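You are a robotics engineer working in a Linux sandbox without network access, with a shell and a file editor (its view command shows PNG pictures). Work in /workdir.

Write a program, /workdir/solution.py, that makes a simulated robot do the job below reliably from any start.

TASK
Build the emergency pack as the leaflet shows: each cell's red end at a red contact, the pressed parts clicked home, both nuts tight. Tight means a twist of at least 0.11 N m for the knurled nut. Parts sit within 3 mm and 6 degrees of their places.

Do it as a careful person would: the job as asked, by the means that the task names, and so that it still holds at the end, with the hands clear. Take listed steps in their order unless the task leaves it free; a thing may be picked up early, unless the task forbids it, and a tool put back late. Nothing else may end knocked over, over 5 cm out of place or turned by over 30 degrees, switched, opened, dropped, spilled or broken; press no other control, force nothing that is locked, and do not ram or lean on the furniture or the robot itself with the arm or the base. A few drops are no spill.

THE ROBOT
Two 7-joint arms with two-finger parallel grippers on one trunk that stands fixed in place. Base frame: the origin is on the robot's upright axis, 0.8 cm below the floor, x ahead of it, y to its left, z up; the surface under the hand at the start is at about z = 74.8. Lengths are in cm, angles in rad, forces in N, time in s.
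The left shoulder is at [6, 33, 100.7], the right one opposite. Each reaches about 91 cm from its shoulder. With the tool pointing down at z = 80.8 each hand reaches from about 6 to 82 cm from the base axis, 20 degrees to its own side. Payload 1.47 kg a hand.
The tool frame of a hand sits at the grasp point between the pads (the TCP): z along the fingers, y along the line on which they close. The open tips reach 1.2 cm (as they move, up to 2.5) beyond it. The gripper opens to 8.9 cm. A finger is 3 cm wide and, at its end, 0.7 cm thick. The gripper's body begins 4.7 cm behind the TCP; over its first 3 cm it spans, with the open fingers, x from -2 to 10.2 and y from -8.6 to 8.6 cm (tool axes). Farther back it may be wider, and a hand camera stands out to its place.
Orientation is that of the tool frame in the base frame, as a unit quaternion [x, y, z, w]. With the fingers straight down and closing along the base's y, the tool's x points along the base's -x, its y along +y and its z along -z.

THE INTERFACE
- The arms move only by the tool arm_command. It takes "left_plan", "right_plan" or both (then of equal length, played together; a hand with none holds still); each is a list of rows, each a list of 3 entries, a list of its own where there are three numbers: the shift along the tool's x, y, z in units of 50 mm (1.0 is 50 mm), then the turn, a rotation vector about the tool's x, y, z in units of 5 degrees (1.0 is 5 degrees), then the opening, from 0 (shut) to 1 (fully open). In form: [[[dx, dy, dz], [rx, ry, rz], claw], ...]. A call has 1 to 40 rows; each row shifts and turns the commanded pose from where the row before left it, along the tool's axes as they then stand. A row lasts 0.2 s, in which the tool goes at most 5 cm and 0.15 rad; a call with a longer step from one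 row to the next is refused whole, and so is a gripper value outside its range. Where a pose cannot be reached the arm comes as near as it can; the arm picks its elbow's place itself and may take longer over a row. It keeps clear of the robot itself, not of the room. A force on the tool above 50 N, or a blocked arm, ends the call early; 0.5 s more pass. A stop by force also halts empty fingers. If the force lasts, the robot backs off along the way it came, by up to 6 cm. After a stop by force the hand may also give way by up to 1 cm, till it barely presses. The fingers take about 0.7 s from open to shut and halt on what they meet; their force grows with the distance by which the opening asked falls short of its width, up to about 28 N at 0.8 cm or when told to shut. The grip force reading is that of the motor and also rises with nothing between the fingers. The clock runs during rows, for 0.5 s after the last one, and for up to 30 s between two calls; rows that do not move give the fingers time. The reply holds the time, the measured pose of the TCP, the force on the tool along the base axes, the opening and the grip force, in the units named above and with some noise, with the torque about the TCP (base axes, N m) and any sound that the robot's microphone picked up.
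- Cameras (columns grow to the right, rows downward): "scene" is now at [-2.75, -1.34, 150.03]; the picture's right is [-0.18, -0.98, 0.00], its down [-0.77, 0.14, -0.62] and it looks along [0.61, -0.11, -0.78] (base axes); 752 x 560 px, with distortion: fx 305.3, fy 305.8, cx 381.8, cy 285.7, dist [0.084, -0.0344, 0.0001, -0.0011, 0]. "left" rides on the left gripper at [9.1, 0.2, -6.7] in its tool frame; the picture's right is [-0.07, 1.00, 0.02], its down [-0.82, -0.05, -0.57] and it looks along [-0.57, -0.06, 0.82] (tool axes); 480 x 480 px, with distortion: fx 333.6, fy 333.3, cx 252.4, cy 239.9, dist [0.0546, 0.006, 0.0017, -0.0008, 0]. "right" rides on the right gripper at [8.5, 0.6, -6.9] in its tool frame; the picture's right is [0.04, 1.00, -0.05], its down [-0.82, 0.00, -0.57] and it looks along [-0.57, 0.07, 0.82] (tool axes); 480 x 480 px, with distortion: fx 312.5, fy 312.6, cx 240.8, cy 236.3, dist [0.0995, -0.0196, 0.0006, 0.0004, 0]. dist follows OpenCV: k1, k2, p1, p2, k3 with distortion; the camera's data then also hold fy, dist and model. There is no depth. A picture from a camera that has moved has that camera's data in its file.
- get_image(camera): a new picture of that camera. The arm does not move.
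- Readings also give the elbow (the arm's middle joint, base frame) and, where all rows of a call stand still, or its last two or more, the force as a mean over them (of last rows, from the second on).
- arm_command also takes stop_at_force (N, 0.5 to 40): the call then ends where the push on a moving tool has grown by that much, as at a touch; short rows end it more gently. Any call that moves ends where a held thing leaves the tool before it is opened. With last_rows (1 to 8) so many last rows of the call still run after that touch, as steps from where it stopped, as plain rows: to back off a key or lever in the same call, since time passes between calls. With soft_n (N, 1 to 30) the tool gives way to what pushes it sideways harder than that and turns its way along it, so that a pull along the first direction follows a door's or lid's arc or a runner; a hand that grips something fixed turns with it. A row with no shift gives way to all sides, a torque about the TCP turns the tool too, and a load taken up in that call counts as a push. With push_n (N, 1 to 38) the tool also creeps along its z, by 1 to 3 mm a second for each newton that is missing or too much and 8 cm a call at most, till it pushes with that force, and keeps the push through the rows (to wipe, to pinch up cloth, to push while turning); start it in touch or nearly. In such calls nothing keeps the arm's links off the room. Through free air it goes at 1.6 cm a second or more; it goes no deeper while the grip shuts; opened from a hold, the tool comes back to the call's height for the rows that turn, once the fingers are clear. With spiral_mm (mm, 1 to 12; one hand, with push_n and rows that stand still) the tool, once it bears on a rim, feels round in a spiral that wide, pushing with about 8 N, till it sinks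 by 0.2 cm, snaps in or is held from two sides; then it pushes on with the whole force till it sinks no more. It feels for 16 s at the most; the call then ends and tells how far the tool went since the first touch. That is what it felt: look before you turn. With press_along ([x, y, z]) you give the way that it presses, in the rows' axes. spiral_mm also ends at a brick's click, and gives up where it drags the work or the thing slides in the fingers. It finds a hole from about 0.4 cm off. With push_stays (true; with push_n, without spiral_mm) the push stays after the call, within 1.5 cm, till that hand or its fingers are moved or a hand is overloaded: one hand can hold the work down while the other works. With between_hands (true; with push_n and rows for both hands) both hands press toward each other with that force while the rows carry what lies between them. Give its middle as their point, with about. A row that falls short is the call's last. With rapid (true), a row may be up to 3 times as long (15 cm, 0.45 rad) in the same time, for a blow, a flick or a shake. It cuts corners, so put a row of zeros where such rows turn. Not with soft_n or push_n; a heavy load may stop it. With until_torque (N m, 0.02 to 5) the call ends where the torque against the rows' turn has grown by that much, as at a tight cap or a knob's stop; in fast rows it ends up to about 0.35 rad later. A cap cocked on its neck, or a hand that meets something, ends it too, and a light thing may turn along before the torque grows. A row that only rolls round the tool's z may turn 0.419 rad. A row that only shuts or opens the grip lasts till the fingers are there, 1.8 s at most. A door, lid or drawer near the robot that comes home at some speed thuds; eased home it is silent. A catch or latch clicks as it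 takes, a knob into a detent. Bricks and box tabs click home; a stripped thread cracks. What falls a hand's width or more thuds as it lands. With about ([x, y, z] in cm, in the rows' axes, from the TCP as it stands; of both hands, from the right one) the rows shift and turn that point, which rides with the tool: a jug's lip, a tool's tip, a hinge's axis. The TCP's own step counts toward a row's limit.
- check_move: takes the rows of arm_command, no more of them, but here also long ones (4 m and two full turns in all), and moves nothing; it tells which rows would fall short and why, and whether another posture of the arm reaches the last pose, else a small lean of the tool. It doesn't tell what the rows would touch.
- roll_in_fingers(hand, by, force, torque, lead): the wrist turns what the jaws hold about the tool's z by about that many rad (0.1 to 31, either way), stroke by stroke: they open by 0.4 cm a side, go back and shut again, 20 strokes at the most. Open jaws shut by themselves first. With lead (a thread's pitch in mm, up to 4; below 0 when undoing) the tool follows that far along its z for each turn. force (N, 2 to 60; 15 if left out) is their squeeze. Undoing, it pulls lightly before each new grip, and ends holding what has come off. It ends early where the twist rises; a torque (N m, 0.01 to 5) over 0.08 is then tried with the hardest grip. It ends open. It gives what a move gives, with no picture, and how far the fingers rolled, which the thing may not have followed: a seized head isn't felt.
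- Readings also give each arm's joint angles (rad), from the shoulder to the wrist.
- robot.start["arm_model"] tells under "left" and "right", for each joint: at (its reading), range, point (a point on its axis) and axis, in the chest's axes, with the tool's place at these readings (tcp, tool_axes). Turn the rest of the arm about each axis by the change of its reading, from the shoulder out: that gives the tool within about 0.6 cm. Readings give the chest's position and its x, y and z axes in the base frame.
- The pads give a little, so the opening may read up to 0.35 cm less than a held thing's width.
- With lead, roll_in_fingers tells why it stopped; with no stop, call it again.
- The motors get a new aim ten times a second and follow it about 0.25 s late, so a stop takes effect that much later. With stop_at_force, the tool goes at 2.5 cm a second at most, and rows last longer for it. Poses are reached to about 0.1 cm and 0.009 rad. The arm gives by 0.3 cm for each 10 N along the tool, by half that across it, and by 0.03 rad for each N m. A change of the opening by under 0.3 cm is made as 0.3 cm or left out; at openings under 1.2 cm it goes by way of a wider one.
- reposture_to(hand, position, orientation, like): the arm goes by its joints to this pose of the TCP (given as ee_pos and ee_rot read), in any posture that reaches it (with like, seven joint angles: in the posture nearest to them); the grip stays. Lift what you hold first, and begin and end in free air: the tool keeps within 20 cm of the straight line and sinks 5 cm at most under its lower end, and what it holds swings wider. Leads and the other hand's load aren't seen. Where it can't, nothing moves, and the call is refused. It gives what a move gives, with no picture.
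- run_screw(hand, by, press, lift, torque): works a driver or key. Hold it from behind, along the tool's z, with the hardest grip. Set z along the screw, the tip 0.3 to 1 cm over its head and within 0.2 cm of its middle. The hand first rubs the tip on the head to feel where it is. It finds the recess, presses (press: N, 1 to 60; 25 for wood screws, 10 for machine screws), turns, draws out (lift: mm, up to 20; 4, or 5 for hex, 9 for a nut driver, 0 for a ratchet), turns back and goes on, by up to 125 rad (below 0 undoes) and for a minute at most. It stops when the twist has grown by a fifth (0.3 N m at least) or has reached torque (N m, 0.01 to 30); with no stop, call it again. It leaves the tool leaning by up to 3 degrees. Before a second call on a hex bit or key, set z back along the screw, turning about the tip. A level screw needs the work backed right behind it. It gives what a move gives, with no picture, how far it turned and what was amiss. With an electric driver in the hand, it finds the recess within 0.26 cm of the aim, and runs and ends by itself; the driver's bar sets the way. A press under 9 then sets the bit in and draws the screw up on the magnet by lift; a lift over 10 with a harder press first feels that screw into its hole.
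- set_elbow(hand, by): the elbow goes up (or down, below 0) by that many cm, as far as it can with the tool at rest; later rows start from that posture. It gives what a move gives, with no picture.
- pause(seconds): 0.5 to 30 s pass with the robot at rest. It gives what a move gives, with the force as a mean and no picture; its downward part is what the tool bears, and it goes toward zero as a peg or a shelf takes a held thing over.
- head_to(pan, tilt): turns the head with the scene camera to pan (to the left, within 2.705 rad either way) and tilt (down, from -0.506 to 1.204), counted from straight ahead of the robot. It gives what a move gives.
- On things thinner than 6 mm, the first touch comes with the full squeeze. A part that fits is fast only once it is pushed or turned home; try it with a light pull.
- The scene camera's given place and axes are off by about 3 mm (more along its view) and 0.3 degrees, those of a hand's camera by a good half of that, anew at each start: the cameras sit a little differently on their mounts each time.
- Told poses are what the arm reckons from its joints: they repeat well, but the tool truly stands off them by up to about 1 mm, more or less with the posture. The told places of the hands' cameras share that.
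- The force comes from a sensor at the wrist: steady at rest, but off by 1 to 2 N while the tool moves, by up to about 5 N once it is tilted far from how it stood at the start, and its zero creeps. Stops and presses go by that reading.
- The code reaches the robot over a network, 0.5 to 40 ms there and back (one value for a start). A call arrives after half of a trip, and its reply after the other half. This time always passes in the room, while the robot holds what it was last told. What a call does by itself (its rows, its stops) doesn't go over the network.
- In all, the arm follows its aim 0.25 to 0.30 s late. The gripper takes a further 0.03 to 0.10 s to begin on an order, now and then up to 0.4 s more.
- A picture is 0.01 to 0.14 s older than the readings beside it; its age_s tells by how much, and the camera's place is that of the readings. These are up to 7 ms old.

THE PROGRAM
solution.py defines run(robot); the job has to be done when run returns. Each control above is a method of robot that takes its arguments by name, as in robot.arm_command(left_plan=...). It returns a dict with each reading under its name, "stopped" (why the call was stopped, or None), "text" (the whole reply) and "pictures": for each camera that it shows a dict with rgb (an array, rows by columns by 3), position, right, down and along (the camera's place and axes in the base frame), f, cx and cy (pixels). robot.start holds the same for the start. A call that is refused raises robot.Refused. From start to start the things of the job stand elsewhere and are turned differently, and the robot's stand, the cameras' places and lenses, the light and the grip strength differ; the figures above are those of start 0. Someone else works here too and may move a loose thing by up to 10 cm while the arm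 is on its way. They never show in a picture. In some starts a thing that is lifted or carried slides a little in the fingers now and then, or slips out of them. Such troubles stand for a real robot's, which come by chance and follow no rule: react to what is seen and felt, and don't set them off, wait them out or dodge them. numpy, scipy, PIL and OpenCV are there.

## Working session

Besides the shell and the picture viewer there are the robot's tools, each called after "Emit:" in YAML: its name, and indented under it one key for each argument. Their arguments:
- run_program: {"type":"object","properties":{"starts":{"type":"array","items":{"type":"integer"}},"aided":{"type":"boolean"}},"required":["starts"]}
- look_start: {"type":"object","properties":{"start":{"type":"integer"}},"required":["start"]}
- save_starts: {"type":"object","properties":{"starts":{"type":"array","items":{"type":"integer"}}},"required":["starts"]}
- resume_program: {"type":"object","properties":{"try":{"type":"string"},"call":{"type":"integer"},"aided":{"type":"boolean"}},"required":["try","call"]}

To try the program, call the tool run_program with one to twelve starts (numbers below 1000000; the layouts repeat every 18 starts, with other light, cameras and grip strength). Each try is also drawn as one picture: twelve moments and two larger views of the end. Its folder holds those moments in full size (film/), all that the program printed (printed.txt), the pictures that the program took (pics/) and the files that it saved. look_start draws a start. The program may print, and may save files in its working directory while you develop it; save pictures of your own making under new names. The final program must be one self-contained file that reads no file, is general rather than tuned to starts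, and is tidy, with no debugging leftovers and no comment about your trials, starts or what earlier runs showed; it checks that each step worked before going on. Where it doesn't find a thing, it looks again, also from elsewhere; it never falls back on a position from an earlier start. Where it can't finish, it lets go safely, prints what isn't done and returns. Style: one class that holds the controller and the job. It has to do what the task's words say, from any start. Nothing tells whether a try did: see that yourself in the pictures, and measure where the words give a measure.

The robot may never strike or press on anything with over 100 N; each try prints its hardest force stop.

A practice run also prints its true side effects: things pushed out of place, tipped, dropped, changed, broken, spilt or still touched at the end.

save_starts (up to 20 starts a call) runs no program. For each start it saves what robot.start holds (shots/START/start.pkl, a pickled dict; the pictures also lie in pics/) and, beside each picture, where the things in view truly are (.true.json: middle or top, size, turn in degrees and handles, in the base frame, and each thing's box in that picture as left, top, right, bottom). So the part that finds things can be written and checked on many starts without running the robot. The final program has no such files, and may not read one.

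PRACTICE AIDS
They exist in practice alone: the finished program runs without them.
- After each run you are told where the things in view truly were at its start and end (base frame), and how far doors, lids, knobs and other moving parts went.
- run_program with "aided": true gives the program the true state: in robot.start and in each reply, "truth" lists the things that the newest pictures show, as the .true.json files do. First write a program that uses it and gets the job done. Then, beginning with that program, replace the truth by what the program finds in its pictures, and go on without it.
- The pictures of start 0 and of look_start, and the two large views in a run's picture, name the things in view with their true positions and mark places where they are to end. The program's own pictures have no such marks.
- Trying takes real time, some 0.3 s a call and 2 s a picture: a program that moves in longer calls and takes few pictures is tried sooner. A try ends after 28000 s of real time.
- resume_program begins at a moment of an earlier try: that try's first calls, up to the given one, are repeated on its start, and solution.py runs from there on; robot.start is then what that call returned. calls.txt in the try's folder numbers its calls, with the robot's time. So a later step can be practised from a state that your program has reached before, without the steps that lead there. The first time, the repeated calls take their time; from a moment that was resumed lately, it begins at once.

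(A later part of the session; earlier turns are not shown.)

```bash
cd /workdir && cat src/c_see.py
```

```text
    # ------------------------------------------------------------------------------------------------------ pictures

    def look(self, hand):
        return self.make_view(hand, self.robot.get_image(camera=hand)["pictures"][hand])

    @staticmethod
    def camera_pose(picture):
        return frame(picture["position"], squared_up(np.array([picture[k] for k in ("right", "down", "along")]).T))

    def make_view(self, hand, picture):
        """A picture with its camera, the pixels that the fingers leave free, and its colour maps."""
        arm, told = self.arms[hand], frame(self.offsets[hand]) @ self.camera_pose(picture)
        view = Record(hand=hand, picture=picture, told=told, camera=told @ arm.camera_error, tool=told @ inv(arm.camera_mount),
                      focal=np.array([picture["f"], picture["fy"]]), centre=np.array([picture["cx"], picture["cy"]]),
                      lens=np.array(picture["dist"], float), opening=self.opening(hand),
                      image=cv2.GaussianBlur(picture["rgb"].astype(np.float32), (0, 0), 0.6))
        view.free = np.zeros(view.image.shape[:2], bool)
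        view.free[3:-3, 3:-3] = True
        for finger in fingers(view.opening):
            view.free &= ~self.shadow(view, carry(view.tool, finger), 4)
        if arm.gains is None:
            table = [(x, y, ROUGH_TABLE_HEIGHT) for x in range(34, 64) for y in range(-44, 45)]
            row, column = self.pixels(view, table)
            arm.gains = TABLE_RGB / np.median(view.image[row, column][view.free[row, column]], axis=0)
        view.colours = self.colour_maps(view.image * arm.gains + 2)
        return view

    @staticmethod
    def colour_maps(image):
        """How much each pixel is of each colour, in per cent."""
        def chroma(rgb):
            return (rgb @ np.array([1, -0.5 + 0.866j, -0.5 - 0.866j], np.complex64)) / rgb.max(-1)

        tint, brightness = chroma(image), image.mean(2)
        hue, strength, unlike_table = np.degrees(np.angle(tint)), abs(tint), abs(tint - chroma(TABLE_RGB))
        brightness /= np.percentile(brightness[unlike_table <= max(0.05, np.percentile(unlike_table, 5))], 60)
        maps = [np.interp(abs((hue - middle + 180) % 360 - 180), (spread, 1.75 * spread, 1.75 * spread + 7), (1, 0.75, 0))
                * (ramp(strength, 0.22, 0.3) if name == "green" else ramp(strength, 0.13, 0.25))
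                for name, (middle, spread) in HUES.items()]
        grey = ramp(unlike_table, 0.05, 0.11) * ramp(strength, 0.27, 0.2)
        black = np.maximum(grey * ramp(brightness, 1.3, 1.05), ramp(brightness, 0.65, 0.45) * ramp(strength, 0.45, 0.35))
        white = grey * ramp(brightness, 0.55, 0.85)
        return np.dstack([(100 * share).astype(np.int8) for share in (*maps, white, black)])

    @staticmethod
    def project(view, points):
        local = (np.asarray(points, float) - view.camera[:3, 3]) @ view.camera[:3, :3]
        x, y = (np.clip(local[..., k] / np.maximum(local[..., 2], 0.1), -20, 20) for k in (0, 1))
        k1, k2, p1, p2, k3 = view.lens
        r = np.minimum(x * x + y * y, 1.5)
        scale = 1 + r * (k1 + r * (k2 + r * k3)) + 2 * (p1 * y + p2 * x)
        return np.stack([x * scale + p2 * r, y * scale + p1 * r], axis=-1) * view.focal + view.centre

    def pixels(self, view, points):
        """Rows and columns of points; what is out of sight falls on the border."""
        at = np.clip(self.project(view, points) + 0.5, 0, np.array(view.free.shape[::-1]) - 1).astype(int)
        return at[..., 1], at[..., 0]

    @staticmethod
    def sample(image, at):
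        at = at.astype(np.float32)
        return cv2.remap(image, at[..., 0], at[..., 1], cv2.INTER_LINEAR, borderMode=cv2.BORDER_REPLICATE)

    def shadow(self, view, solid, border):
        """The pixels that a solid covers, grown or shrunk by a border."""
        hull = cv2.convexHull(np.round(self.project(view, wire([solid], 1))).astype(np.int32))
        mask = cv2.fillConvexPoly(np.zeros(view.free.shape, np.uint8), hull, 1)
        return cv2.polylines(mask, [hull], True, int(border > 0), 2 * abs(border)) > 0

    def past(self, view, name, pose):
        """A copy of the view without the pixels that a thing hides."""
        shadows = [self.shadow(view, carry(pose, solid), 5) for _, solid in KINDS[name].model.pieces]
        return Record(**{**vars(view), "free": view.free & ~np.any(shadows, axis=0)})

    def without(self, views, pose, pieces):
        """Copies of the views in which these pieces, at a pose, have lost their colours and those like them."""
        copies = []
        for view in views:
            kept = np.ones(view.colours.shape, bool)
            for colour, solid in pieces:
                kept[self.shadow(view, carry(pose, solid), -3)] = True
                kept[self.shadow(view, carry(pose, solid), 3)] &= [name not in KINDRED[colour] for name in COLOURS]
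            copies.append(Record(**{**vars(view), "colours": view.colours * kept}))
        return copies

    def find_edges(self, view, points, steps, reach):
        """For each edge sample: pixels to the likeliest edge across it, its weight, and pixels per cm of shift."""
        at = self.project(view, points)
        along = self.project(view, points + steps / 2) - self.project(view, points - steps / 2)
        length = norm(along, axis=1) + 1e-9
        across = along[:, ::-1] * [1, -1] / length[:, None]
        offsets = np.arange(-reach - 1, reach + 1.1, 0.5)
        line = at[:, None] + offsets[:, None] * across[:, None]
        profile = sum(self.sample(view.image, line + k * along[:, None] / 3) for k in (-1, 0, 1)) / 3
        slope = norm(profile[:, 2:] - profile[:, :-2], axis=2)
        before, here, after, offsets = slope[:, :-2], slope[:, 1:-1], slope[:, 2:], offsets[2:-2]
        peaks = np.where((here >= before) & (here > after), np.sqrt(here) / (1 + (1.2 * offsets / reach) ** 2), 0)
        best = np.arange(len(points)), peaks.argmax(1)
        found = peaks[best] > 0
        fraction = 0.25 * (after - before)[best] / np.maximum((2 * here - before - after)[best], 1e-3)
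        share = np.minimum(length, 6) / 6
        gain = np.stack([((self.project(view, points + 0.01 * axis) - at) * across).sum(1) for axis in np.eye(3)], 1)
        return Record(offset=offsets[best[1]] + fraction * found, share=share, across=across, gain=gain / 0.01,
                      weight=share * found * ramp(here[best], 2, 8))

    @staticmethod
    def finger_edges(view):
        """Samples along the edges of the finger pads that a hand's camera sees."""
        lines = [((-1.1, 0.008, -0.17), (1.1, 0.008, -0.17), 12), ((-1.463, 0.008, -3.2), (-1.463, 0.008, -0.5), 16),
                 ((1.491, 0.37, -0.179), (1.491, 0.63, -0.179), 5), ((1.579, 0.705, -1.2), (1.579, 0.705, -0.4), 8)]
        steps = np.concatenate([np.tile(np.subtract(b, a) / n, (n, 1)) for a, b, n in lines])
        points = np.concatenate([np.linspace(a, b, n, endpoint=False) for a, b, n in lines]) + steps / 2
        points += (0, view.opening / 2, tip_depth(view.opening))
        mirror = [1, -1, 1]
        return carry(view.tool, np.r_[points, points * mirror]), np.r_[steps, steps * mirror] @ view.tool[:3, :3].T

    def calibrate(self, hand, views):
        """Finds how the camera truly sits on the hand, from where it sees the fingers."""
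        first = views[0]
        points, steps = self.finger_edges(first)
        across = self.find_edges(first, points, steps, 2).across
        grey = cv2.GaussianBlur(np.log(first.image.mean(2) + 10), (0, 0), 1.5)
        slopes = np.dstack([cv2.Sobel(grey, -1, 1, 0), cv2.Sobel(grey, -1, 0, 1)])
        shifts = np.array(list(product(np.arange(-0.6, 0.61, 0.06), repeat=3)))
        seen = self.sample(slopes, self.project(first, points - (shifts @ first.camera[:3, :3].T)[:, None]))
        error = np.r_[shifts[abs((seen * across).sum(2)).sum(1).argmax()], 0, 0, 0]
        prior = np.repeat([0.17, np.radians(0.17)], 3) ** -2
        for reach in (4, 3, 2, 2, 2):
            matrix, vector = np.diag(prior), -prior * error
            for view in views:
                view.camera = view.told @ frame(error[:3], rotation(error[3:]))
                points, steps = self.finger_edges(view)
                edges, axes = self.find_edges(view, points, steps, reach), view.camera[:3, :3]
                inside = (abs(self.project(view, points) - view.centre) < view.centre.min() - 15).all(1)
                weight = inside * edges.weight / (1 + (4 * edges.offset / reach) ** 2) / 0.2 ** 2
                effect = -np.c_[edges.gain @ axes, np.cross(points - view.camera[:3, 3], edges.gain) @ axes]
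                matrix += effect.T @ (effect * weight[:, None])
                vector += effect.T @ (weight * edges.offset)
            error = error + np.linalg.solve(matrix, vector)
        self.arms[hand].camera_error = frame(error[:3], rotation(error[3:]))

    # ------------------------------------------------------------------------------------------------ finding things

    def model_edges(self, shape, pose, view, reach):
        """The edges found near those that the view should show of a model, or None if it shows none."""
        eye = carry(inv(pose), view.camera[:3, 3])
        a, b = (((eye - shape.points) * normals).sum(1) > 0 for normals in shape.normals)
        shown = np.flatnonzero(((a != b) | (a & shape.sharp)) & view.free[self.pixels(view, carry(pose, shape.points))])
        shown = shown[~hidden(shape.body, shape.points[shown], eye)]
        if not len(shown):
            return None
        points = carry(pose, shape.points[shown])
        edges = self.find_edges(view, points, shape.steps[shown] @ pose[:3, :3].T, reach)
        edges.points = points
        return edges

    def refine(self, shape, pose, views, slack, axes=np.eye(3), expected=None, reaches=(5, 4, 3, 2, 2)):
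        """Fits a pose to the edges in the views; also returns the share of the model's edges that they bear out.

        slack: how far it may lie from the expected pose along (cm) and about (degrees) the given axes.
        """
        expected = pose if expected is None else expected
        prior = np.r_[slack[:3], np.radians(slack[3:])] ** -2
        for reach in reaches:
            pivot = carry(pose, shape.middle)
            back = np.r_[(carry(expected, shape.middle) - pivot) @ axes,
                         rotation_vector(expected[:3, :3] @ pose[:3, :3].T) @ axes]
            matrix, vector, met, total = np.diag(prior), prior * back, 0, 1
            for edges in filter(None, (self.model_edges(shape, pose, view, reach) for view in views)):
                weight = edges.weight / (1 + (3 * edges.offset / reach) ** 2) ** 2 / 0.5 ** 2
                effect = np.c_[edges.gain @ axes, np.cross(edges.points - pivot, edges.gain) @ axes]
                matrix += effect.T @ (effect * weight[:, None])
                vector += effect.T @ (weight * edges.offset)
                met += edges.weight @ ramp(abs(edges.offset), 1.5, 0.5)
                total += edges.share.sum()
            step = np.linalg.solve(matrix, vector)
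            pose = frame(pivot + axes @ step[:3], rotation(axes @ step[3:])) @ frame(-pivot) @ pose
        return pose, met / total

    def refine_widely(self, shape, expected, views, slack):
        """The best of the fits that begin round the expected pose."""
        return max((self.refine(shape, expected @ shift(x, y), views, slack, expected=expected)
                    for x, y in product((0, -0.22, 0.22), repeat=2)), key=lambda fit: fit[1])

    def outline_scores(self, shape, poses, views, inset):
        """For each pose: how well the model's colours lie inside its outline and not outside it, from 0 to 1."""
        if len(poses) > 200:
            return np.concatenate([self.outline_scores(shape, half, views, inset) for half in np.array_split(poses, 2)])
        points, channel = shape.points[shape.few], shape.channel[shape.few]
        a, b = (normals[shape.few] for normals in shape.normals)
        outward = (a + b) * (np.minimum(inset, 1.2 * shape.margin[shape.few]) / norm(a + b, axis=1))[:, None]
        groups, group = np.unique(channel, return_inverse=True)
        gain, seen, whole = np.zeros((3, len(poses) * len(groups)))
        for view in views:
            near = np.flatnonzero((abs(self.project(view, poses[:, :3, 3]) - view.centre) < 1.7 * view.centre).all(1))
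            axes, places = poses[near, :3, :3], poses[near, :3, 3]
            eyes = np.einsum("nji,nj->ni", axes, view.camera[:3, 3] - places)
            n, m = np.nonzero((eyes @ a.T > (points * a).sum(1)) != (eyes @ b.T > (points * b).sum(1)))
            inner, outer = (self.pixels(view, np.einsum("nij,nj->ni", axes[n], rim[m]) + places[n])
                            for rim in (points - outward, points + outward))
            free = view.free[inner] & view.free[outer]
            contrast = view.colours[(*inner, channel[m])] - view.colours[(*outer, channel[m])]
            slot = near[n] * len(groups) + group[m]
            gain += np.bincount(slot, contrast * free, len(gain)) / 100
            seen += np.bincount(slot, free, len(gain))
            whole = np.maximum(whole, np.bincount(slot, None, len(gain)))
        return (gain / np.maximum(seen, 0.5 * whole + 1)).reshape(len(poses), -1).mean(1)

    def mark_score(self, kind, pose, views):
        """Above 0 where the marks that should show at this pose do, below 0 where they are missing."""
        ring = np.array([(np.cos(a), np.sin(a)) for a in np.linspace(0, 2 * np.pi, 16, endpoint=False)])
        gain, total = 0, 0.3
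        for (middle, normal, radius, contrast), view in product(kind.marks, views):
            sight = view.camera[:3, 3] - carry(pose, middle)
            flat = ring @ np.linalg.svd([normal])[2][1:]
            rings = carry(pose, [middle + 0.6 * radius * flat, middle + 1.45 * radius * flat])
            weight = ramp(sight @ pose[:3, :3] @ normal / norm(sight), 0.15, 0.5)
            weight *= view.free[self.pixels(view, rings)].all()
            shades = self.sample(view.image, self.project(view, rings))
            inner, outer = np.log((shades.min(2) if contrast > 0 else shades.max(2)) + 10)
            gain += weight * (2 * ramp(inner.mean() - np.median(outer), 0, contrast) - 1)
            total += weight
        return gain / total

    def guesses(self, kind, rest, views, area, heights):
        """The likeliest poses in one way of resting, from among those wherever a kind's main colour shows."""
        (colour, solid), margin, (origin, ranges) = kind.model.pieces[0], kind.model.margin.max(), area
        grid = np.stack(np.meshgrid(*(np.arange(*span, 1.4 * margin) for span in ranges), heights), -1).reshape(-1, 3)
        grid = carry(origin, grid) + UP * (carry(rest, kind.plain)[2] - lowest(kind.model, rest) - origin[2, 3])
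        shade, seen = np.zeros((2, len(grid)))
        for view in views:
            at = self.pixels(view, grid)
            shade += view.colours[(*at, COLOURS.index(colour))] * view.free[at]
            seen += view.free[at]
        shade /= 100 * (seen + 0.1)
        places = grid[[k for k in np.argsort(-shade)[:400] if shade[k] > 0.3] or [0]]
        span = np.radians(kind.repeats if abs(rest[2, 2]) > 0.5 else 360)
        yaws = np.linspace(0, span, int(span * np.ptp(solid, axis=(0, 1)).max() / 3 / margin) + 1, endpoint=False)
        poses = spun(np.repeat(places, len(yaws), 0), np.tile(yaws, len(places))) @ rest @ frame(-kind.plain)
        scores = self.outline_scores(kind.model, poses, views, 2)
        return self.best_few(kind, poses, scores, 24 if rest is UPRIGHT else 8, 0.3)

    @staticmethod
    def alike(kind, pose, others, apart, degrees):
        """Which of the other poses show the same as this one, within a distance and an angle."""
        middle = kind.model.middle
        same = norm(others[..., :3, :3] @ middle + others[..., :3, 3] - carry(pose, middle), axis=-1) < apart
        heading = others[..., :3, 0] @ pose[:3, 0]
        heading = {0: 1, 180: abs(heading), 360: heading}[kind.repeats]
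        return same & (np.minimum(heading, others[..., :3, 2] @ pose[:3, 2]) > np.cos(np.radians(degrees)))

    def best_few(self, kind, poses, scores, count, within):
        chosen, scores, least = [], scores.copy(), scores.max() - within
        while len(chosen) < count and scores.max() > least:
            chosen.append(scores.argmax())
            scores[self.alike(kind, poses[chosen[-1]], poses, 2.2 * kind.model.margin.max(), 35)] = -9
        return poses[chosen]

    def home_in(self, kind, views, area, heights, freedom, rounds):
        """The few poses that match a kind's outline best, after shaking the likeliest guesses by less and less.

        freedom: how much they are shaken along and about x, y and z.
        """
        shape, tries = kind.model, 50
        poses = np.concatenate([self.guesses(kind, rest, views, area, heights) for rest in kind.rests])
        middle, length, margin = shape.middle, shape.length, shape.margin.max()
        for spread in np.geomspace(0.6 * margin, 0.04, rounds + int(4 * margin)):
            noise = self.random.normal(size=(len(poses) * tries, 6)) * spread * freedom
            noise[::tries] = 0
            trials = np.repeat(poses, tries, 0) @ frame(middle)
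            trials[:, :3, 3] += noise[:, :3]
            trials[:, :3, :3] = Rotation.from_rotvec(noise[:, 3:] * 3 / length).as_matrix() @ trials[:, :3, :3]
            trials = trials @ frame(-middle)
            scores = self.outline_scores(shape, trials, views, 0.08 + 2 * spread).reshape(-1, tries)
            poses, scores = trials[np.arange(len(poses)) * tries + scores.argmax(1)], scores.max(1)
        return self.best_few(kind, poses, scores, 8, 0.2)

    def find(self, name, views, area, height, doubt=0.005, belief=None):
        """The best match of a kind on a surface of that height. The area is a level frame with x and y ranges."""
        poses = self.home_in(KINDS[name], views, area, [height], (1, 1, doubt, 0, 0, 1), 4)
        return self.settle(name, poses, views, height, doubt, belief)

    def settle(self, name, poses, views, height, doubt, belief):
        """The best match among these poses and those that look like them, also lying a little higher."""
        kind, shape = KINDS[name], KINDS[name].model
        eye = min((view.camera[:3, 3] for view in views), key=lambda eye: norm(eye - poses[0][:3, 3]))

        def match(pose, raised=0.0):
            sight = carry(pose, shape.middle) - eye
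            pose = frame(sight * (height + raised - lowest(shape, pose)) / sight[2] * (doubt < 1)) @ pose
            thing = self.judge(name, *self.refine(shape, pose, views, (1, 1, doubt, 0.05, 0.05, 10)), views)
            believed = belief is not None and self.alike(kind, belief, thing.pose, 5, 30)
            thing.raised, thing.merit = raised, thing.merit + 0.05 * believed - 0.03 * (raised > 0)
            return thing

        def best(things):
            return max(things, key=lambda thing: thing.merit)

        thing = max(map(match, poses), key=lambda thing: max(thing.merit, thing.score))
        for _ in range(2):
            thing = best([thing, *(match(thing.pose, raised) for raised in (0, 0.25, 0.5, 0.8, 1.1, 1.5))])
            others = self.lookalikes(kind, thing.pose)
            scores = self.outline_scores(shape, others, views, 0.3)
            others = [*others[scores > scores.max() - 0.3],
                      *(shift(x, y) @ thing.pose for x, y in product((-0.15, 0.15), repeat=2))]
            thing = best([thing, *(match(pose, thing.raised) for pose in others)])
        return thing

    def find_part(self, name, views, area, enough, belief=None):
        """The best match of a loose part; unless it scores enough as it rests, it may lie askew or on the pack."""
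        kind, thing = KINDS[name], self.find(name, views, area, self.table, belief=belief)
        if thing.score > enough:
            return thing
        poses = self.home_in(kind, views, area, self.table + np.arange(0.3, 5), (1, 1, 1.5, 1.5, 1.5, 1), 10)
        fallen = max((self.judge(name, *self.refine(kind.model, pose, views, (1, 1, 1, 10, 10, 10)), views)
                      for pose in poses), key=lambda match: match.merit)
        level = levelled(fallen.pose, kind.hold)
        if near(level, fallen.pose, 1, 4) and lowest(kind.model, level) < self.table + 1.6:
            return max(thing, self.settle(name, [level], views, self.table, 0.005, belief), key=lambda match: match.merit)
        borne = distance(self.obstacles(floor=0), carry(fallen.pose, kind.model.points)).min() < 0.6
        return fallen if borne and fallen.score > thing.score + 0.1 else thing

    @staticmethod
    def lookalikes(kind, pose):
        """All ways in which a thing could lie with its middle and its edges where they are at this pose."""
        middle = kind.model.pieces[0][1].mean((0, 1))
        return np.array([stand(pose, middle) @ turn("z", yaw) @ rest @ frame(-middle)
                         for rest in kind.rests for yaw in (0, 90, 180, 270)])

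    def judge(self, name, pose, support, views):
        """A thing at a pose, with a score from 0 to 1 for how well the views bear it out."""
        score = (self.outline_scores(KINDS[name].model, pose[None], views, 0.22)[0] + support) / 2
        marks = self.mark_score(KINDS[name], pose, views)
        return Record(name=name, pose=pose, score=score, merit=score + 0.2 * marks + 0.04 * pose[2, 2], close_looks=0)
```

```bash
cd /workdir && cat src/d_plan.py
```

```text
    # ------------------------------------------------------------------------------------------------------ planning

    def stance(self, hand, tool, width, gape, obstacles):
        """The posture for a grip of that width, if the hand can come down there with its fingers that much wider."""
        points = np.r_[hand_points(round(width + gape, 1)), hand_points(round(width + 0.5, 1))]
        posture = self.posture(hand, tool) if distance(obstacles, carry(tool, points)).min() > 0.15 else None
        if posture is None or self.posture(hand, above(tool, HOVER + 1), posture) is None:
            return None
        return posture if self.clearance(hand, posture, points[:1], obstacles) > 0.15 else None

    def failed_twice(self, hand, tool):
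        """Whether taking a thing with the hand about there has come to nothing twice in this step."""
        return sum(plan.hand == hand and near(plan.source @ plan.grip, tool, 3, 20) for plan in self.failed) > 1

    def seat_grips(self, thing, seat):
        """The grips from above with which a thing can be put in its seat, each with its hand and posture there."""
        kind, goal, obstacles = KINDS[thing.name], self.chassis @ seat, self.obstacles(thing, pack=False)
        reach = {hand: norm(self.outward(hand, goal)) for hand in HANDS}
        for hand, side in product([hand for hand in HANDS if reach[hand] <= max(69, min(reach.values()))], (0, 180)):
            grip = shift(*kind.hold[:2], kind.tip + tip_depth(kind.size[1])) @ turn("z", side) @ DOWN
            if (posture := self.stance(hand, goal @ grip, kind.size[1], 1, obstacles)) is not None:
                yield hand, grip, posture

    def plan_mounting(self, thing, seat):
        """How one hand can take a thing from above straight to its seat, or None."""
        kind, obstacles, plans = KINDS[thing.name], self.obstacles(thing), []
        if angle(thing.pose[:3, 2], UP) > 2 or thing.pose[2, 3] > self.table + 1.6:
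            return None
        for (hand, grip, end), spin, gape in product(self.seat_grips(thing, seat), range(0, 360, kind.repeats or 30), GAPES):
            source = thing.pose @ turn("z", spin)
            start = self.stance(hand, source @ grip, kind.size[1], gape, obstacles)
            if start is not None and not self.failed_twice(hand, source @ grip):
                cost = (abs(start - end).max() + 3 * min(abs(start - self.joints(hand)).max(), 0.7) - 3 * gape
                        + 0.15 * norm(self.outward(hand, self.chassis @ seat)))
                plans.append(Record(thing=thing, hand=hand, source=source, grip=grip, width=kind.size[1], gape=gape,
                                    seat=seat, cost=cost))
        return min(plans, key=lambda plan: plan.cost, default=None)

    @staticmethod
    def pad_place(heights, floor):
        """Where on the pads the middle of a part is held best, as across, depth from the tips and firmness.

        heights: for each lean of the tool in which the part is on the table, how high its middle is then.
        """
        across, depth = np.linspace(-1.5, 1.5, 61), 0.6
        for lean, height in heights.items():
            sine, cosine = -np.sin(np.radians(lean)), np.cos(np.radians(lean))
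            depth = np.minimum(depth, (height - floor - 1.55 * abs(sine) + across * sine) / cosine)
        firmness = np.minimum(depth, 1.55 - abs(across)) - 0.01 * abs(across)
        return across[firmness.argmax()], depth[firmness.argmax()], firmness.max()

    def grips(self, thing):
        """Ways to hold a thing to carry it, or to roll it a quarter turn toward upright, each with its cost.

        A thing that leans is taken with the hand leaning like it, or else as if it lay level.
        """
        kind = KINDS[thing.name]
        low, high = kind.model.points.min(0), kind.model.points.max(0)
        hold, size = (kind.hold, kind.size) if thing.pose[2, 2] > 0.7 else ((low + high) / 2, high - low)
        level = levelled(thing.pose, hold)
        sources = [level] if near(level, thing.pose, 1, 3, hold) else [thing.pose, level]
        for spin, roll in product(np.arange(0, 360, 7.5), (0, -90, 90)):
            local = inv(stand(level, hold) @ turn("z", spin)) @ level
            skew = 0 if kind.repeats == 0 and abs(level[2, 2]) > 0.5 else abs((spin + 45) % 90 - 45)
            (length, width, _), gain = abs(local[:3, :3]) @ size, (turn("y", roll) @ local)[2, 2] - local[2, 2]
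            if width > 7 or (roll and (skew or gain < 0.5)):
                continue
            heights = {tilt: -lowest(kind.model, turn("y", tilt) @ local) for tilt in (0, TIPPING * roll)}
            slides = (0, -0.17, 0.17, -0.33, 0.33) if length > 6.4 else (0,)
            for lean, floor in product(LEANS, (0.12, 0.4, 0.8, 1.1)):
                across, depth, firmness = self.pad_place({lean + tilt: heights[tilt] for tilt in heights}, floor)
                if abs(lean + TIPPING * roll) > max(LEANS) + 1 or firmness < -0.1:
                    continue
                grip = inv(local) @ turn("y", lean) @ DOWN @ shift(-across, 0, depth - tip_depth(width))
                cost = abs(lean) / 100 + np.sqrt(skew) / 6 + floor / 10 - firmness - 2 * gain
                for (rank, source), slide, gape in product(enumerate(sources), slides, GAPES):
                    yield Record(thing=thing, source=source, local=local, grip=shift(slide * kind.size[0]) @ grip,
                                 width=width, gape=gape, roll=roll, seat=None, way=(spin, lean, slide, rank),
                                 cost=cost + 0.3 * rank + abs(slide) - 0.4 * gape)

    def free_spots(self, thing, seat):
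        """Places on the table with room round them and in straight reach of a hand that also reaches the seat."""
        hand = min(HANDS, key=lambda hand: norm(self.outward(hand, self.chassis @ seat)))
        spots = carry(self.chassis, list(product(range(-30, 31, 3), range(-28, -5, 3), [0])))
        spots[:, 2] = self.table
        room = distance(self.obstacles(thing, floor=-9), spots + 0.3 * UP) - KINDS[thing.name].size.min() / 2
        reach = norm((spots - self.arms[hand].points[0])[:, :2], axis=1)
        cost = norm(spots[:, :2] - (46, 0), axis=1) - 5 * np.minimum(room, 6) + self.random.uniform(0, 4, len(spots))
        return [spots[k] for k in np.argsort(cost) if room[k] > 2.5 and 38 < reach[k] < 67]

    def plan_moving(self, thing, seat):
        """How a hand can put a thing on a free spot, tipping it toward upright on the way if it can, or None."""
        shape, obstacles, spots = KINDS[thing.name].model, self.obstacles(thing), self.free_spots(thing, seat)
        plans, ruled_out = [Record(**vars(grip), hand=hand) for grip in self.grips(thing) for hand in HANDS], set()
        for plan in plans:
            there = np.allclose(self.arms[plan.hand].aim[:3, :3], (plan.source @ plan.grip)[:3, :3], atol=0.12)
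            plan.cost += 0.001 * norm(self.outward(plan.hand, plan.source)) - 0.15 * there
        for plan in sorted(plans, key=lambda plan: plan.cost):
            tool, open_hand = plan.source @ plan.grip, hand_points(round(plan.width + plan.gape, 1))
            way = plan.hand, plan.way
            if way in ruled_out or self.failed_twice(plan.hand, tool) or self.posture(plan.hand, tool) is None:
                ruled_out.add(way)
            elif distance(shape.body, carry(plan.grip, open_hand)).min() > 0.1:
                start = self.stance(plan.hand, tool, plan.width, plan.gape, obstacles)
                if start is not None and any(self.plan_landing(plan, start, spot, obstacles) for spot in spots[:25]):
                    return plan
        return None

    def plan_landing(self, plan, start, spot, obstacles):
        """Adds to a plan the pose in which the thing is let go at the spot and that in which it ends, if there is one."""
        kind, things, options = KINDS[plan.thing.name], self.obstacles(plan.thing, floor=-9), []
        for yaw in range(0, 360, 30):
            goal, result = (self.resting(kind, frame(spot) @ turn("z", yaw) @ turn("y", tilt) @ plan.local)
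                            for tilt in (TIPPING * plan.roll, plan.roll))
            if (room := distance(things, carry(goal, kind.model.points[:100])).min()) > 2:
                end = self.stance(plan.hand, goal @ plan.grip, plan.width, GAPES[0], obstacles)
                options += [] if end is None else [(norm(end - start) - 0.5 * min(room, 5), goal, result)]
        if options:
            _, plan.goal, plan.result = min(options, key=lambda option: option[0])
        return bool(options)

    def plan_clearing(self, thing, seat, place, possible):
        """How to move off the loose part near a place that keeps something from being possible, or None."""
        loose = self.loose
        others = sorted((other for other in loose if other is not thing),
                        key=lambda other: distance(KINDS[other.name].model.body, carry(inv(other.pose) @ place, [UP]))[0])
        for count in range(min(3, len(others)) + 1):
            self.loose = others[count:]
            found, self.loose = possible(), loose
            if found:
                return self.plan_moving(others[count - 1], seat) if count else None
        return None

    def plan(self, thing, seat):
        """The next move on a thing's way to its seat."""
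        plan = (self.plan_mounting(thing, seat)
                or self.plan_clearing(thing, seat, self.chassis @ seat, lambda: any(self.seat_grips(thing, seat)))
                or self.plan_moving(thing, seat)
                or self.plan_clearing(thing, seat, thing.pose, lambda: self.plan_moving(thing, seat)))
        if plan is None:
            self.failed = []
            self.forget(thing)
            raise RuntimeError("no hand can take it where it lies")
        return plan

    def resting(self, kind, pose):
        return shift(z=self.table - lowest(kind.model, pose)) @ pose
```

```bash
cd /workdir && cat src/e_job.py
```

```text
    # ----------------------------------------------------------------------------------------------------- the bench

    def overview(self):
        """Views of the whole bench from high up; from other places each time."""
        views, self.overviews = [], self.overviews + 1
        for hand, y in SURVEY_LINES:
            aside = frame(self.random.uniform((-4, -2, -3), (1, 7, 0)) * (self.overviews > 1))
            for x, lean in ((62, 0), (66, 35)):
                self.travel(hand, aside @ shift(x, y, 108) @ turn("y", -lean) @ turn("z", 180) @ DOWN)
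                if self.arms[hand].claw < 1:
                    self.set_fingers(hand, FULL_OPENING)
                views.append(self.look(hand))
        return views

    def learn_bench(self):
        """Sets up the cameras and finds the jig, the leaflet, the tray and the parts."""
        starts = {hand: self.make_view(hand, self.robot.start["pictures"][hand]) for hand in HANDS}
        for hand in reversed(HANDS):
            self.swing(hand, np.r_[self.posture(hand, PARKED[hand])[:6], self.joints(hand)[6]])
        for _ in range(3):
            views = self.overview()
            for hand in HANDS:
                self.calibrate(hand, [view for view in views[1::2] if view.hand == hand] + [starts[hand]])
                self.arms[hand].gains = None
            views = [self.make_view(view.hand, view.picture) for view in views]
            chassis = self.find("chassis", views, (np.eye(4), ((40, 85), (-35, 35))), ROUGH_TABLE_HEIGHT, doubt=1)
            if chassis.score < FOUND:
                continue
            self.chassis, self.table = chassis.pose, chassis.pose[2, 3] - JIG_HEIGHT
            plain = self.without(views, self.chassis, CHASSIS)
            leaflet, tray = (self.find(name, plain, (self.chassis, BENCH), self.table) for name in ("leaflet", "tray"))
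            if leaflet.score > FOUND:
                self.leaflet, self.tray = leaflet, tray if tray.score > FOUND else None
                self.align_hands()
                return self.find_parts(views)
        raise RuntimeError("the jig and the leaflet were not found")

    def align_hands(self):
        """Takes the table's height, and how far the hands disagree about places, from close views of the jig."""
        places = {}
        for hand, x, side in (("left", -6, 0), ("right", 6, 180)):
            hover = self.chassis @ shift(x, 0, 10) @ turn("z", side) @ DOWN
            outward = self.outward(hand, hover)
            self.sight_pack(hand, frame(outward * min(68 / norm(outward) - 1, 0)) @ hover, doubt=0.3)
            places[hand] = self.chassis[:3, 3].copy()
        self.chassis[:3, 3] = sum(places.values()) / 2
        self.table = self.chassis[2, 3] - JIG_HEIGHT
        for hand, arm in self.arms.items():
            self.offsets[hand] = self.chassis[:3, 3] - places[hand]
            arm.aim = frame(self.offsets[hand]) @ arm.aim

    def blank(self, views, things):
        """The views without the pack, the leaflet and these things."""
        views = self.without(views, self.chassis, self.pack_pieces())
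        views = [self.past(view, "leaflet", self.leaflet.pose) for view in views]
        for thing in filter(None, things):
            views = self.without(views, thing.pose, KINDS[thing.name].model.pieces)
        return views

    def find_parts(self, views):
        """Finds the parts that are still to be mounted, passing over doubtful matches that have led to nothing."""
        misleading = [plan.thing for plan in self.failed if plan.thing.score < SURE]
        views, self.loose = self.blank(views, [self.tray, *misleading]), []
        for name in sorted((name for name, _ in STEPS[len(self.mounted):]), key=SEARCH_ORDER.index):
            thing = self.find_part(name, views, (self.chassis, BENCH), SURE)
            if thing.score > FOUND:
                self.loose.append(thing)
                views = self.without(views, thing.pose, KINDS[name].model.pieces)

    def two_views(self, hand, hover, offsets):
        """Looks from beside a pose, at the first of these offsets that has room, then from the pose itself."""
        views, room, posture = [], self.free_air(hand), self.posture(hand, hover)
        for ahead, aside in offsets:
            pose = frame(ahead * np.cross(UP, hover[:3, 1]) + aside * hover[:3, 1] + UP) @ hover
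            other = self.posture(hand, pose, posture)
            if other is not None and room(other) > 1 and (posture is None or abs(other - posture).max() < 1):
                self.travel(hand, pose)
                views.append(self.look(hand))
                break
        self.travel(hand, hover)
        return [*views, self.look(hand)]

    def sight_pack(self, hand, hover, doubt=0.003):
        """Hovers over the chassis and finds it anew, as this hand has it before it; returns the view from there."""
        load = self.arms[hand].load
        aside = 6 + (KINDS[load.thing.name].size[0] / 6 if load else 0)
        aside = np.copysign(aside, carry(inv(hover), self.arms[hand].aim[:3, 3])[1])
        views = self.two_views(hand, hover, ((0, aside), (0, -aside)))
        whole_view = views[-1]
        if load:
            views = [self.past(view, load.thing.name, view.tool @ inv(load.grip)) for view in views]
        resting = shift(z=self.table + JIG_HEIGHT - self.chassis[2, 3]) @ self.chassis
        pose, support = self.refine_widely(model(self.pack_pieces(), 0.3), resting, views, (0.3, 0.3, doubt, 0.01, 0.01, 0.5))
        if support < 0.3:
            raise RuntimeError("the chassis is not seen where it was")
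        self.chassis = levelled(pose, np.zeros(3))
        return whole_view

    def inspect(self, plan):
        """Hovers over a planned grip and takes the thing's pose from close by; of many looks, the best one counts."""
        thing, kind, hover = plan.thing, KINDS[plan.thing.name], above(plan.source @ plan.grip, HOVER)
        self.set_fingers(plan.hand, plan.width + plan.gape)
        views = self.two_views(plan.hand, hover, ((max(kind.size[0] / 2 - 6.2, -5), 0), *AROUND))
        views = self.blank(views, [other for other in self.loose if other is not thing])
        for span in (3, 12):
            area = frame(carry(thing.pose, kind.hold)), [(-span, span)] * 2
            seen = self.find_part(thing.name, views, area, 0.8, belief=thing.pose)
            if seen.score > SURE:
                moved = norm(carry(seen.pose - thing.pose, kind.model.middle)) > 0.7
                if moved or thing.close_looks < 2 or seen.merit > thing.merit:
                    thing.pose, thing.score, thing.merit = seen.pose, seen.score, seen.merit
                thing.close_looks += 1
                return
        self.forget(thing)
        raise RuntimeError("it is not where it was seen")

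    # ------------------------------------------------------------------------------------------------------ handling

    def take(self, plan):
        """Comes down round a thing and shuts the fingers on it."""
        hand, arm, tool = plan.hand, self.arms[plan.hand], plan.source @ plan.grip
        arm.claw, plan.thing.close_looks = min((plan.width + plan.gape) / FULL_OPENING, 1.0), 0
        self.glide(hand, above(tool, HOVER - 1))
        if self.feel(hand, tool, step=0.25, force=4):
            if arm.aim[2, 3] > tool[2, 3] + 0.3:
                raise RuntimeError("the fingers met something on their way down")
            self.rise(hand, 0.1)
        self.set_fingers(hand, 0)
        least = KINDS[plan.thing.name].size.min() if plan.seat is None else plan.width
        if not least - 0.35 < self.opening(hand) < plan.width + 0.25:
            self.set_fingers(hand, max(self.opening(hand), plan.width) + 1)
            raise RuntimeError("the fingers did not close on it")
        x, _, z = carry(inv(tool), self.pose(hand)[:3, 3])
        plan.grip, arm.load = plan.grip @ shift(x, 0, z), plan

    def rise(self, hand, height=HOVER):
        self.glide(hand, above(self.arms[hand].aim, height), step=1.0)

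    def let_go(self, plan, gape):
        self.arms[plan.hand].load = None
        self.set_fingers(plan.hand, max(self.opening(plan.hand), plan.width) + gape)
        self.rise(plan.hand)

    def set_down(self, plan, goal, result):
        """Lowers the held thing toward a pose till it touches, and leaves it there."""
        tool = goal @ plan.grip
        self.travel(plan.hand, above(tool, HOVER))
        if not self.feel(plan.hand, above(tool, 0.8), step=0.3, force=4):
            self.feel(plan.hand, above(tool, -0.8))
        plan.thing.pose = result
        self.let_go(plan, GAPES[0])

    def in_hand(self, plan, view, expected):
        """The pose of the held thing in the frame of the tool, or None if it is not near the expected one."""
        kind = KINDS[plan.thing.name]
        x, _, z = carry(expected, kind.hold) - self.arms[plan.hand].camera_mount[:3, 3]
        along_sight = view.tool @ turn("y", np.degrees(np.arctan2(x, z)))
        pose, support = self.refine(kind.model, view.tool @ expected, [view], (0.3, 0.03, 0.005, 0.3, 2, 0.3),
                                    axes=along_sight[:3, :3], reaches=(8, 6, 4, 3, 2, 2))
        return inv(view.tool) @ pose if support > 0.3 else None

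    def mount(self, plan):
        """Carries the part just gripped to its seat and makes it fast there."""
        hand, kind = plan.hand, KINDS[plan.thing.name]
        taken = self.in_hand(plan, self.look(hand), inv(plan.grip))
        if taken is None or not near(taken, inv(plan.grip), 0.3, 7, kind.hold):
            self.let_go(plan, plan.gape)
            raise RuntimeError("it does not lie in the fingers as planned")
        self.rise(hand)
        view = self.sight_pack(hand, shift(z=max(kind.lead + 1.5, 3.8)) @ self.chassis @ plan.seat @ plan.grip)
        held = self.in_hand(plan, view, taken)
        if held is None or norm(carry(held - taken, kind.model.points), axis=1).mean() > 0.11:
            raise RuntimeError("it slid in the fingers")
        clicks = self.clicks
        self.insert(plan)
        tight = plan.thing.name == "nut" and self.tighten(hand)
        if kind.push and self.clicks == clicks:
            self.press(hand, self.chassis @ plan.seat @ plan.grip, kind.push)
        plan.thing.pose = self.chassis @ plan.seat
        self.let_go(plan, 1)
        if kind.push == FIRM_PUSH and self.clicks == clicks:
            self.press_with_tips(plan)
            if self.clicks == clicks:
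                raise RuntimeError("it did not click home")
        if plan.thing.name == "nut" and not tight:
            raise RuntimeError("it did not come tight")
        if not self.seen_seated(plan):
            if not tight and self.clicks == clicks:
                raise RuntimeError("it is not seen in its seat")
            print(f"{plan.thing.name}: it is fast, but not clearly seen in its seat")

    def insert(self, plan):
        """Lowers the held part into its seat; if it is caught, it is tried round the spot where it went deepest."""
        hand, arm, kind = plan.hand, self.arms[plan.hand], KINDS[plan.thing.name]
        spots, best_spot, least_height = list(PROBES), (0, 0), np.inf
        while spots:
            spot = spots.pop(norm(np.subtract(spots, best_spot) * (1, 1.2), axis=1).argmin())
            home = self.chassis @ plan.seat @ shift(*spot) @ plan.grip
            self.glide(hand, shift(z=kind.lead) @ home, step=0.7, still=1)
            arm.aim = frame((self.pose(hand) - arm.aim)[:3, 3] * (0.4, 0.4, 0)) @ arm.aim    # touches make it drift
            if not self.feel(hand, shift(z=-0.5) @ home):
                break
            height = self.pose(hand)[2, 3] - home[2, 3]
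            if height < kind.seated:
                return
            if height < least_height - 0.06:
                best_spot, least_height = spot, height
            self.rise(hand, 0.4)
        raise RuntimeError("it does not find its way into its seat")

    def press(self, hand, home, most):
        """Pushes down by small steps, giving way to the sides, till a click or that force; then takes the load off."""
        arm, clicks, outward = self.arms[hand], self.clicks, self.outward(hand, home)
        touch = arm.aim
        for _ in range(30):
            force = self.force(hand)
            if force[2] > (10 if self.clicks > clicks else most) or self.pose(hand)[2, 3] < home[2, 3] - 0.35:
                break
            step = 0.2 if force[2] < most - 5 else 0.1
            self.glide(hand, frame(0.02 * force * [1, 1, 0] - step * (UP + 0.35 * outward / norm(outward))) @ arm.aim, still=2)
        self.glide(hand, shift(z=self.pose(hand)[2, 3] - touch[2, 3]) @ touch, step=0.4)

    def press_with_tips(self, plan):
        """Presses a part home from above, where the grip was too weak for it."""
        hand, kind = plan.hand, KINDS[plan.thing.name]
        opening = 2 if plan.thing.name == "hood" else 0
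        top = self.chassis @ plan.seat @ frame(kind.hold + UP * (kind.size[2] / 2 + tip_depth(opening)))
        homes = [top @ turn("z", yaw) @ DOWN for yaw in (-90, 90, 0, 180)]
        obstacles = self.obstacles(plan.thing, pack=False)
        home = next((home for home in homes if self.stance(hand, home, opening, 0, obstacles) is not None), None)
        if home is None:
            raise RuntimeError("there is no room to press it home")
        self.set_fingers(hand, opening)
        self.travel(hand, shift(z=HOVER) @ home)
        if not self.feel(hand, shift(z=kind.seated + 0.3) @ home, step=0.3, force=4):
            self.feel(hand, shift(z=-0.4) @ home)
            self.press(hand, home, kind.push)
        self.rise(hand)

    def tighten(self, hand):
        """Runs the held nut down its stud till the twist is there; undoes it again if it jams on the way."""
        self.arms[hand].load, rolled = None, 0
        for _ in range(6):
            stopped = self.order(hand, None, self.robot.roll_in_fingers, hand=hand, by=25, force=30, torque=NUT_TWIST,
                                 lead=NUT_PITCH)
            rolled += self.readings["fingers rolled"]
            if stopped and "torque asked for" in stopped:
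                if rolled / (2 * np.pi) * NUT_PITCH > 0.75 * NUT_THREAD:
                    return True
                self.order(hand, None, self.robot.roll_in_fingers, hand=hand, by=-rolled - 2, force=40, lead=-NUT_PITCH)
                break
        return False

    def seen_seated(self, plan):
        shape, view, seat = KINDS[plan.thing.name].model, self.look(plan.hand), self.chassis @ plan.seat
        pose, support = self.refine_widely(shape, seat, [view], (0.3, 0.3, 0.03, 0.1, 0.1, 4))
        return support > 0.3 and near(pose, seat, 0.3, 6)

    # ------------------------------------------------------------------------------------------------------- the job

    def choose(self, name):
        """The loose part for a step; of two alike, one that fell on the pack, else the left one, as the seats go."""
        if len(self.loose) + len(self.mounted) < len(STEPS):
            self.find_parts(self.overview())
        things = [thing for thing in self.loose if thing.name == name]
        if not things:
            self.failed = []
            raise RuntimeError("it is not to be seen on the bench")
        pack = body([carry(self.chassis, solid) for _, solid in self.pack_pieces()])
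        return max(things, key=lambda thing: (distance(pack, thing.pose[None, :3, 3])[0] < 1, thing.pose[1, 3]))

    def bring_home(self, thing, seat):
        """Looks at a thing and moves it, as often as it takes to have it in its seat."""
        plan = self.plan(thing, seat)
        try:
            for _ in range(10):
                self.inspect(plan)
                plan = self.plan(thing, seat)
                if near(self.arms[plan.hand].aim, above(plan.source @ plan.grip, HOVER), 1.6, 16):
                    self.take(plan)
                    if plan.seat is not None:
                        return self.mount(plan)
                    self.rise(plan.hand)
                    self.set_down(plan, plan.goal, plan.result)
                    plan = self.plan(thing, seat)
            raise RuntimeError("it does not come to lie so that it can be mounted")
        except RuntimeError:
            self.failed.append(plan)
            raise

    def free_hands(self):
        """Lifts the hands off the work and puts back what they hold."""
        for hand, arm in self.arms.items():
            if arm.aim[2, 3] < self.table + 10:
                self.rise(hand, min(HOVER, self.table + 11 - arm.aim[2, 3]))
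            if arm.load:
                self.set_down(arm.load, arm.load.source, arm.load.source)

    def do_step(self, name, seat):
        for _ in range(12):
            try:
                self.free_hands()
                thing = self.choose(name)
                self.bring_home(thing, seat)
            except (RuntimeError, self.robot.Refused) as trouble:
                print(f"{name}: {trouble}")
            else:
                self.forget(thing)
                self.mounted.append((name, seat))
                self.failed = []
                return
        raise RuntimeError(f"the {name} could not be mounted")

    def build(self):
        try:
            self.learn_bench()
            for name, seat in STEPS:
                self.do_step(name, seat)
            print("The pack is built.")
        except (RuntimeError, self.robot.Refused) as trouble:
            print(f"Stopped: {trouble}. Not done: {', '.join(name for name, _ in STEPS[len(self.mounted):])}.")
        try:
            self.free_hands()
            for hand in sorted(HANDS, key=lambda hand: self.arms[hand].aim[2, 3]):
                self.travel(hand, PARKED[hand])
        except (RuntimeError, self.robot.Refused) as trouble:
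            print(f"The hands could not be drawn back: {trouble}.")


def run(robot):
    PackBuilder(robot).build()
```

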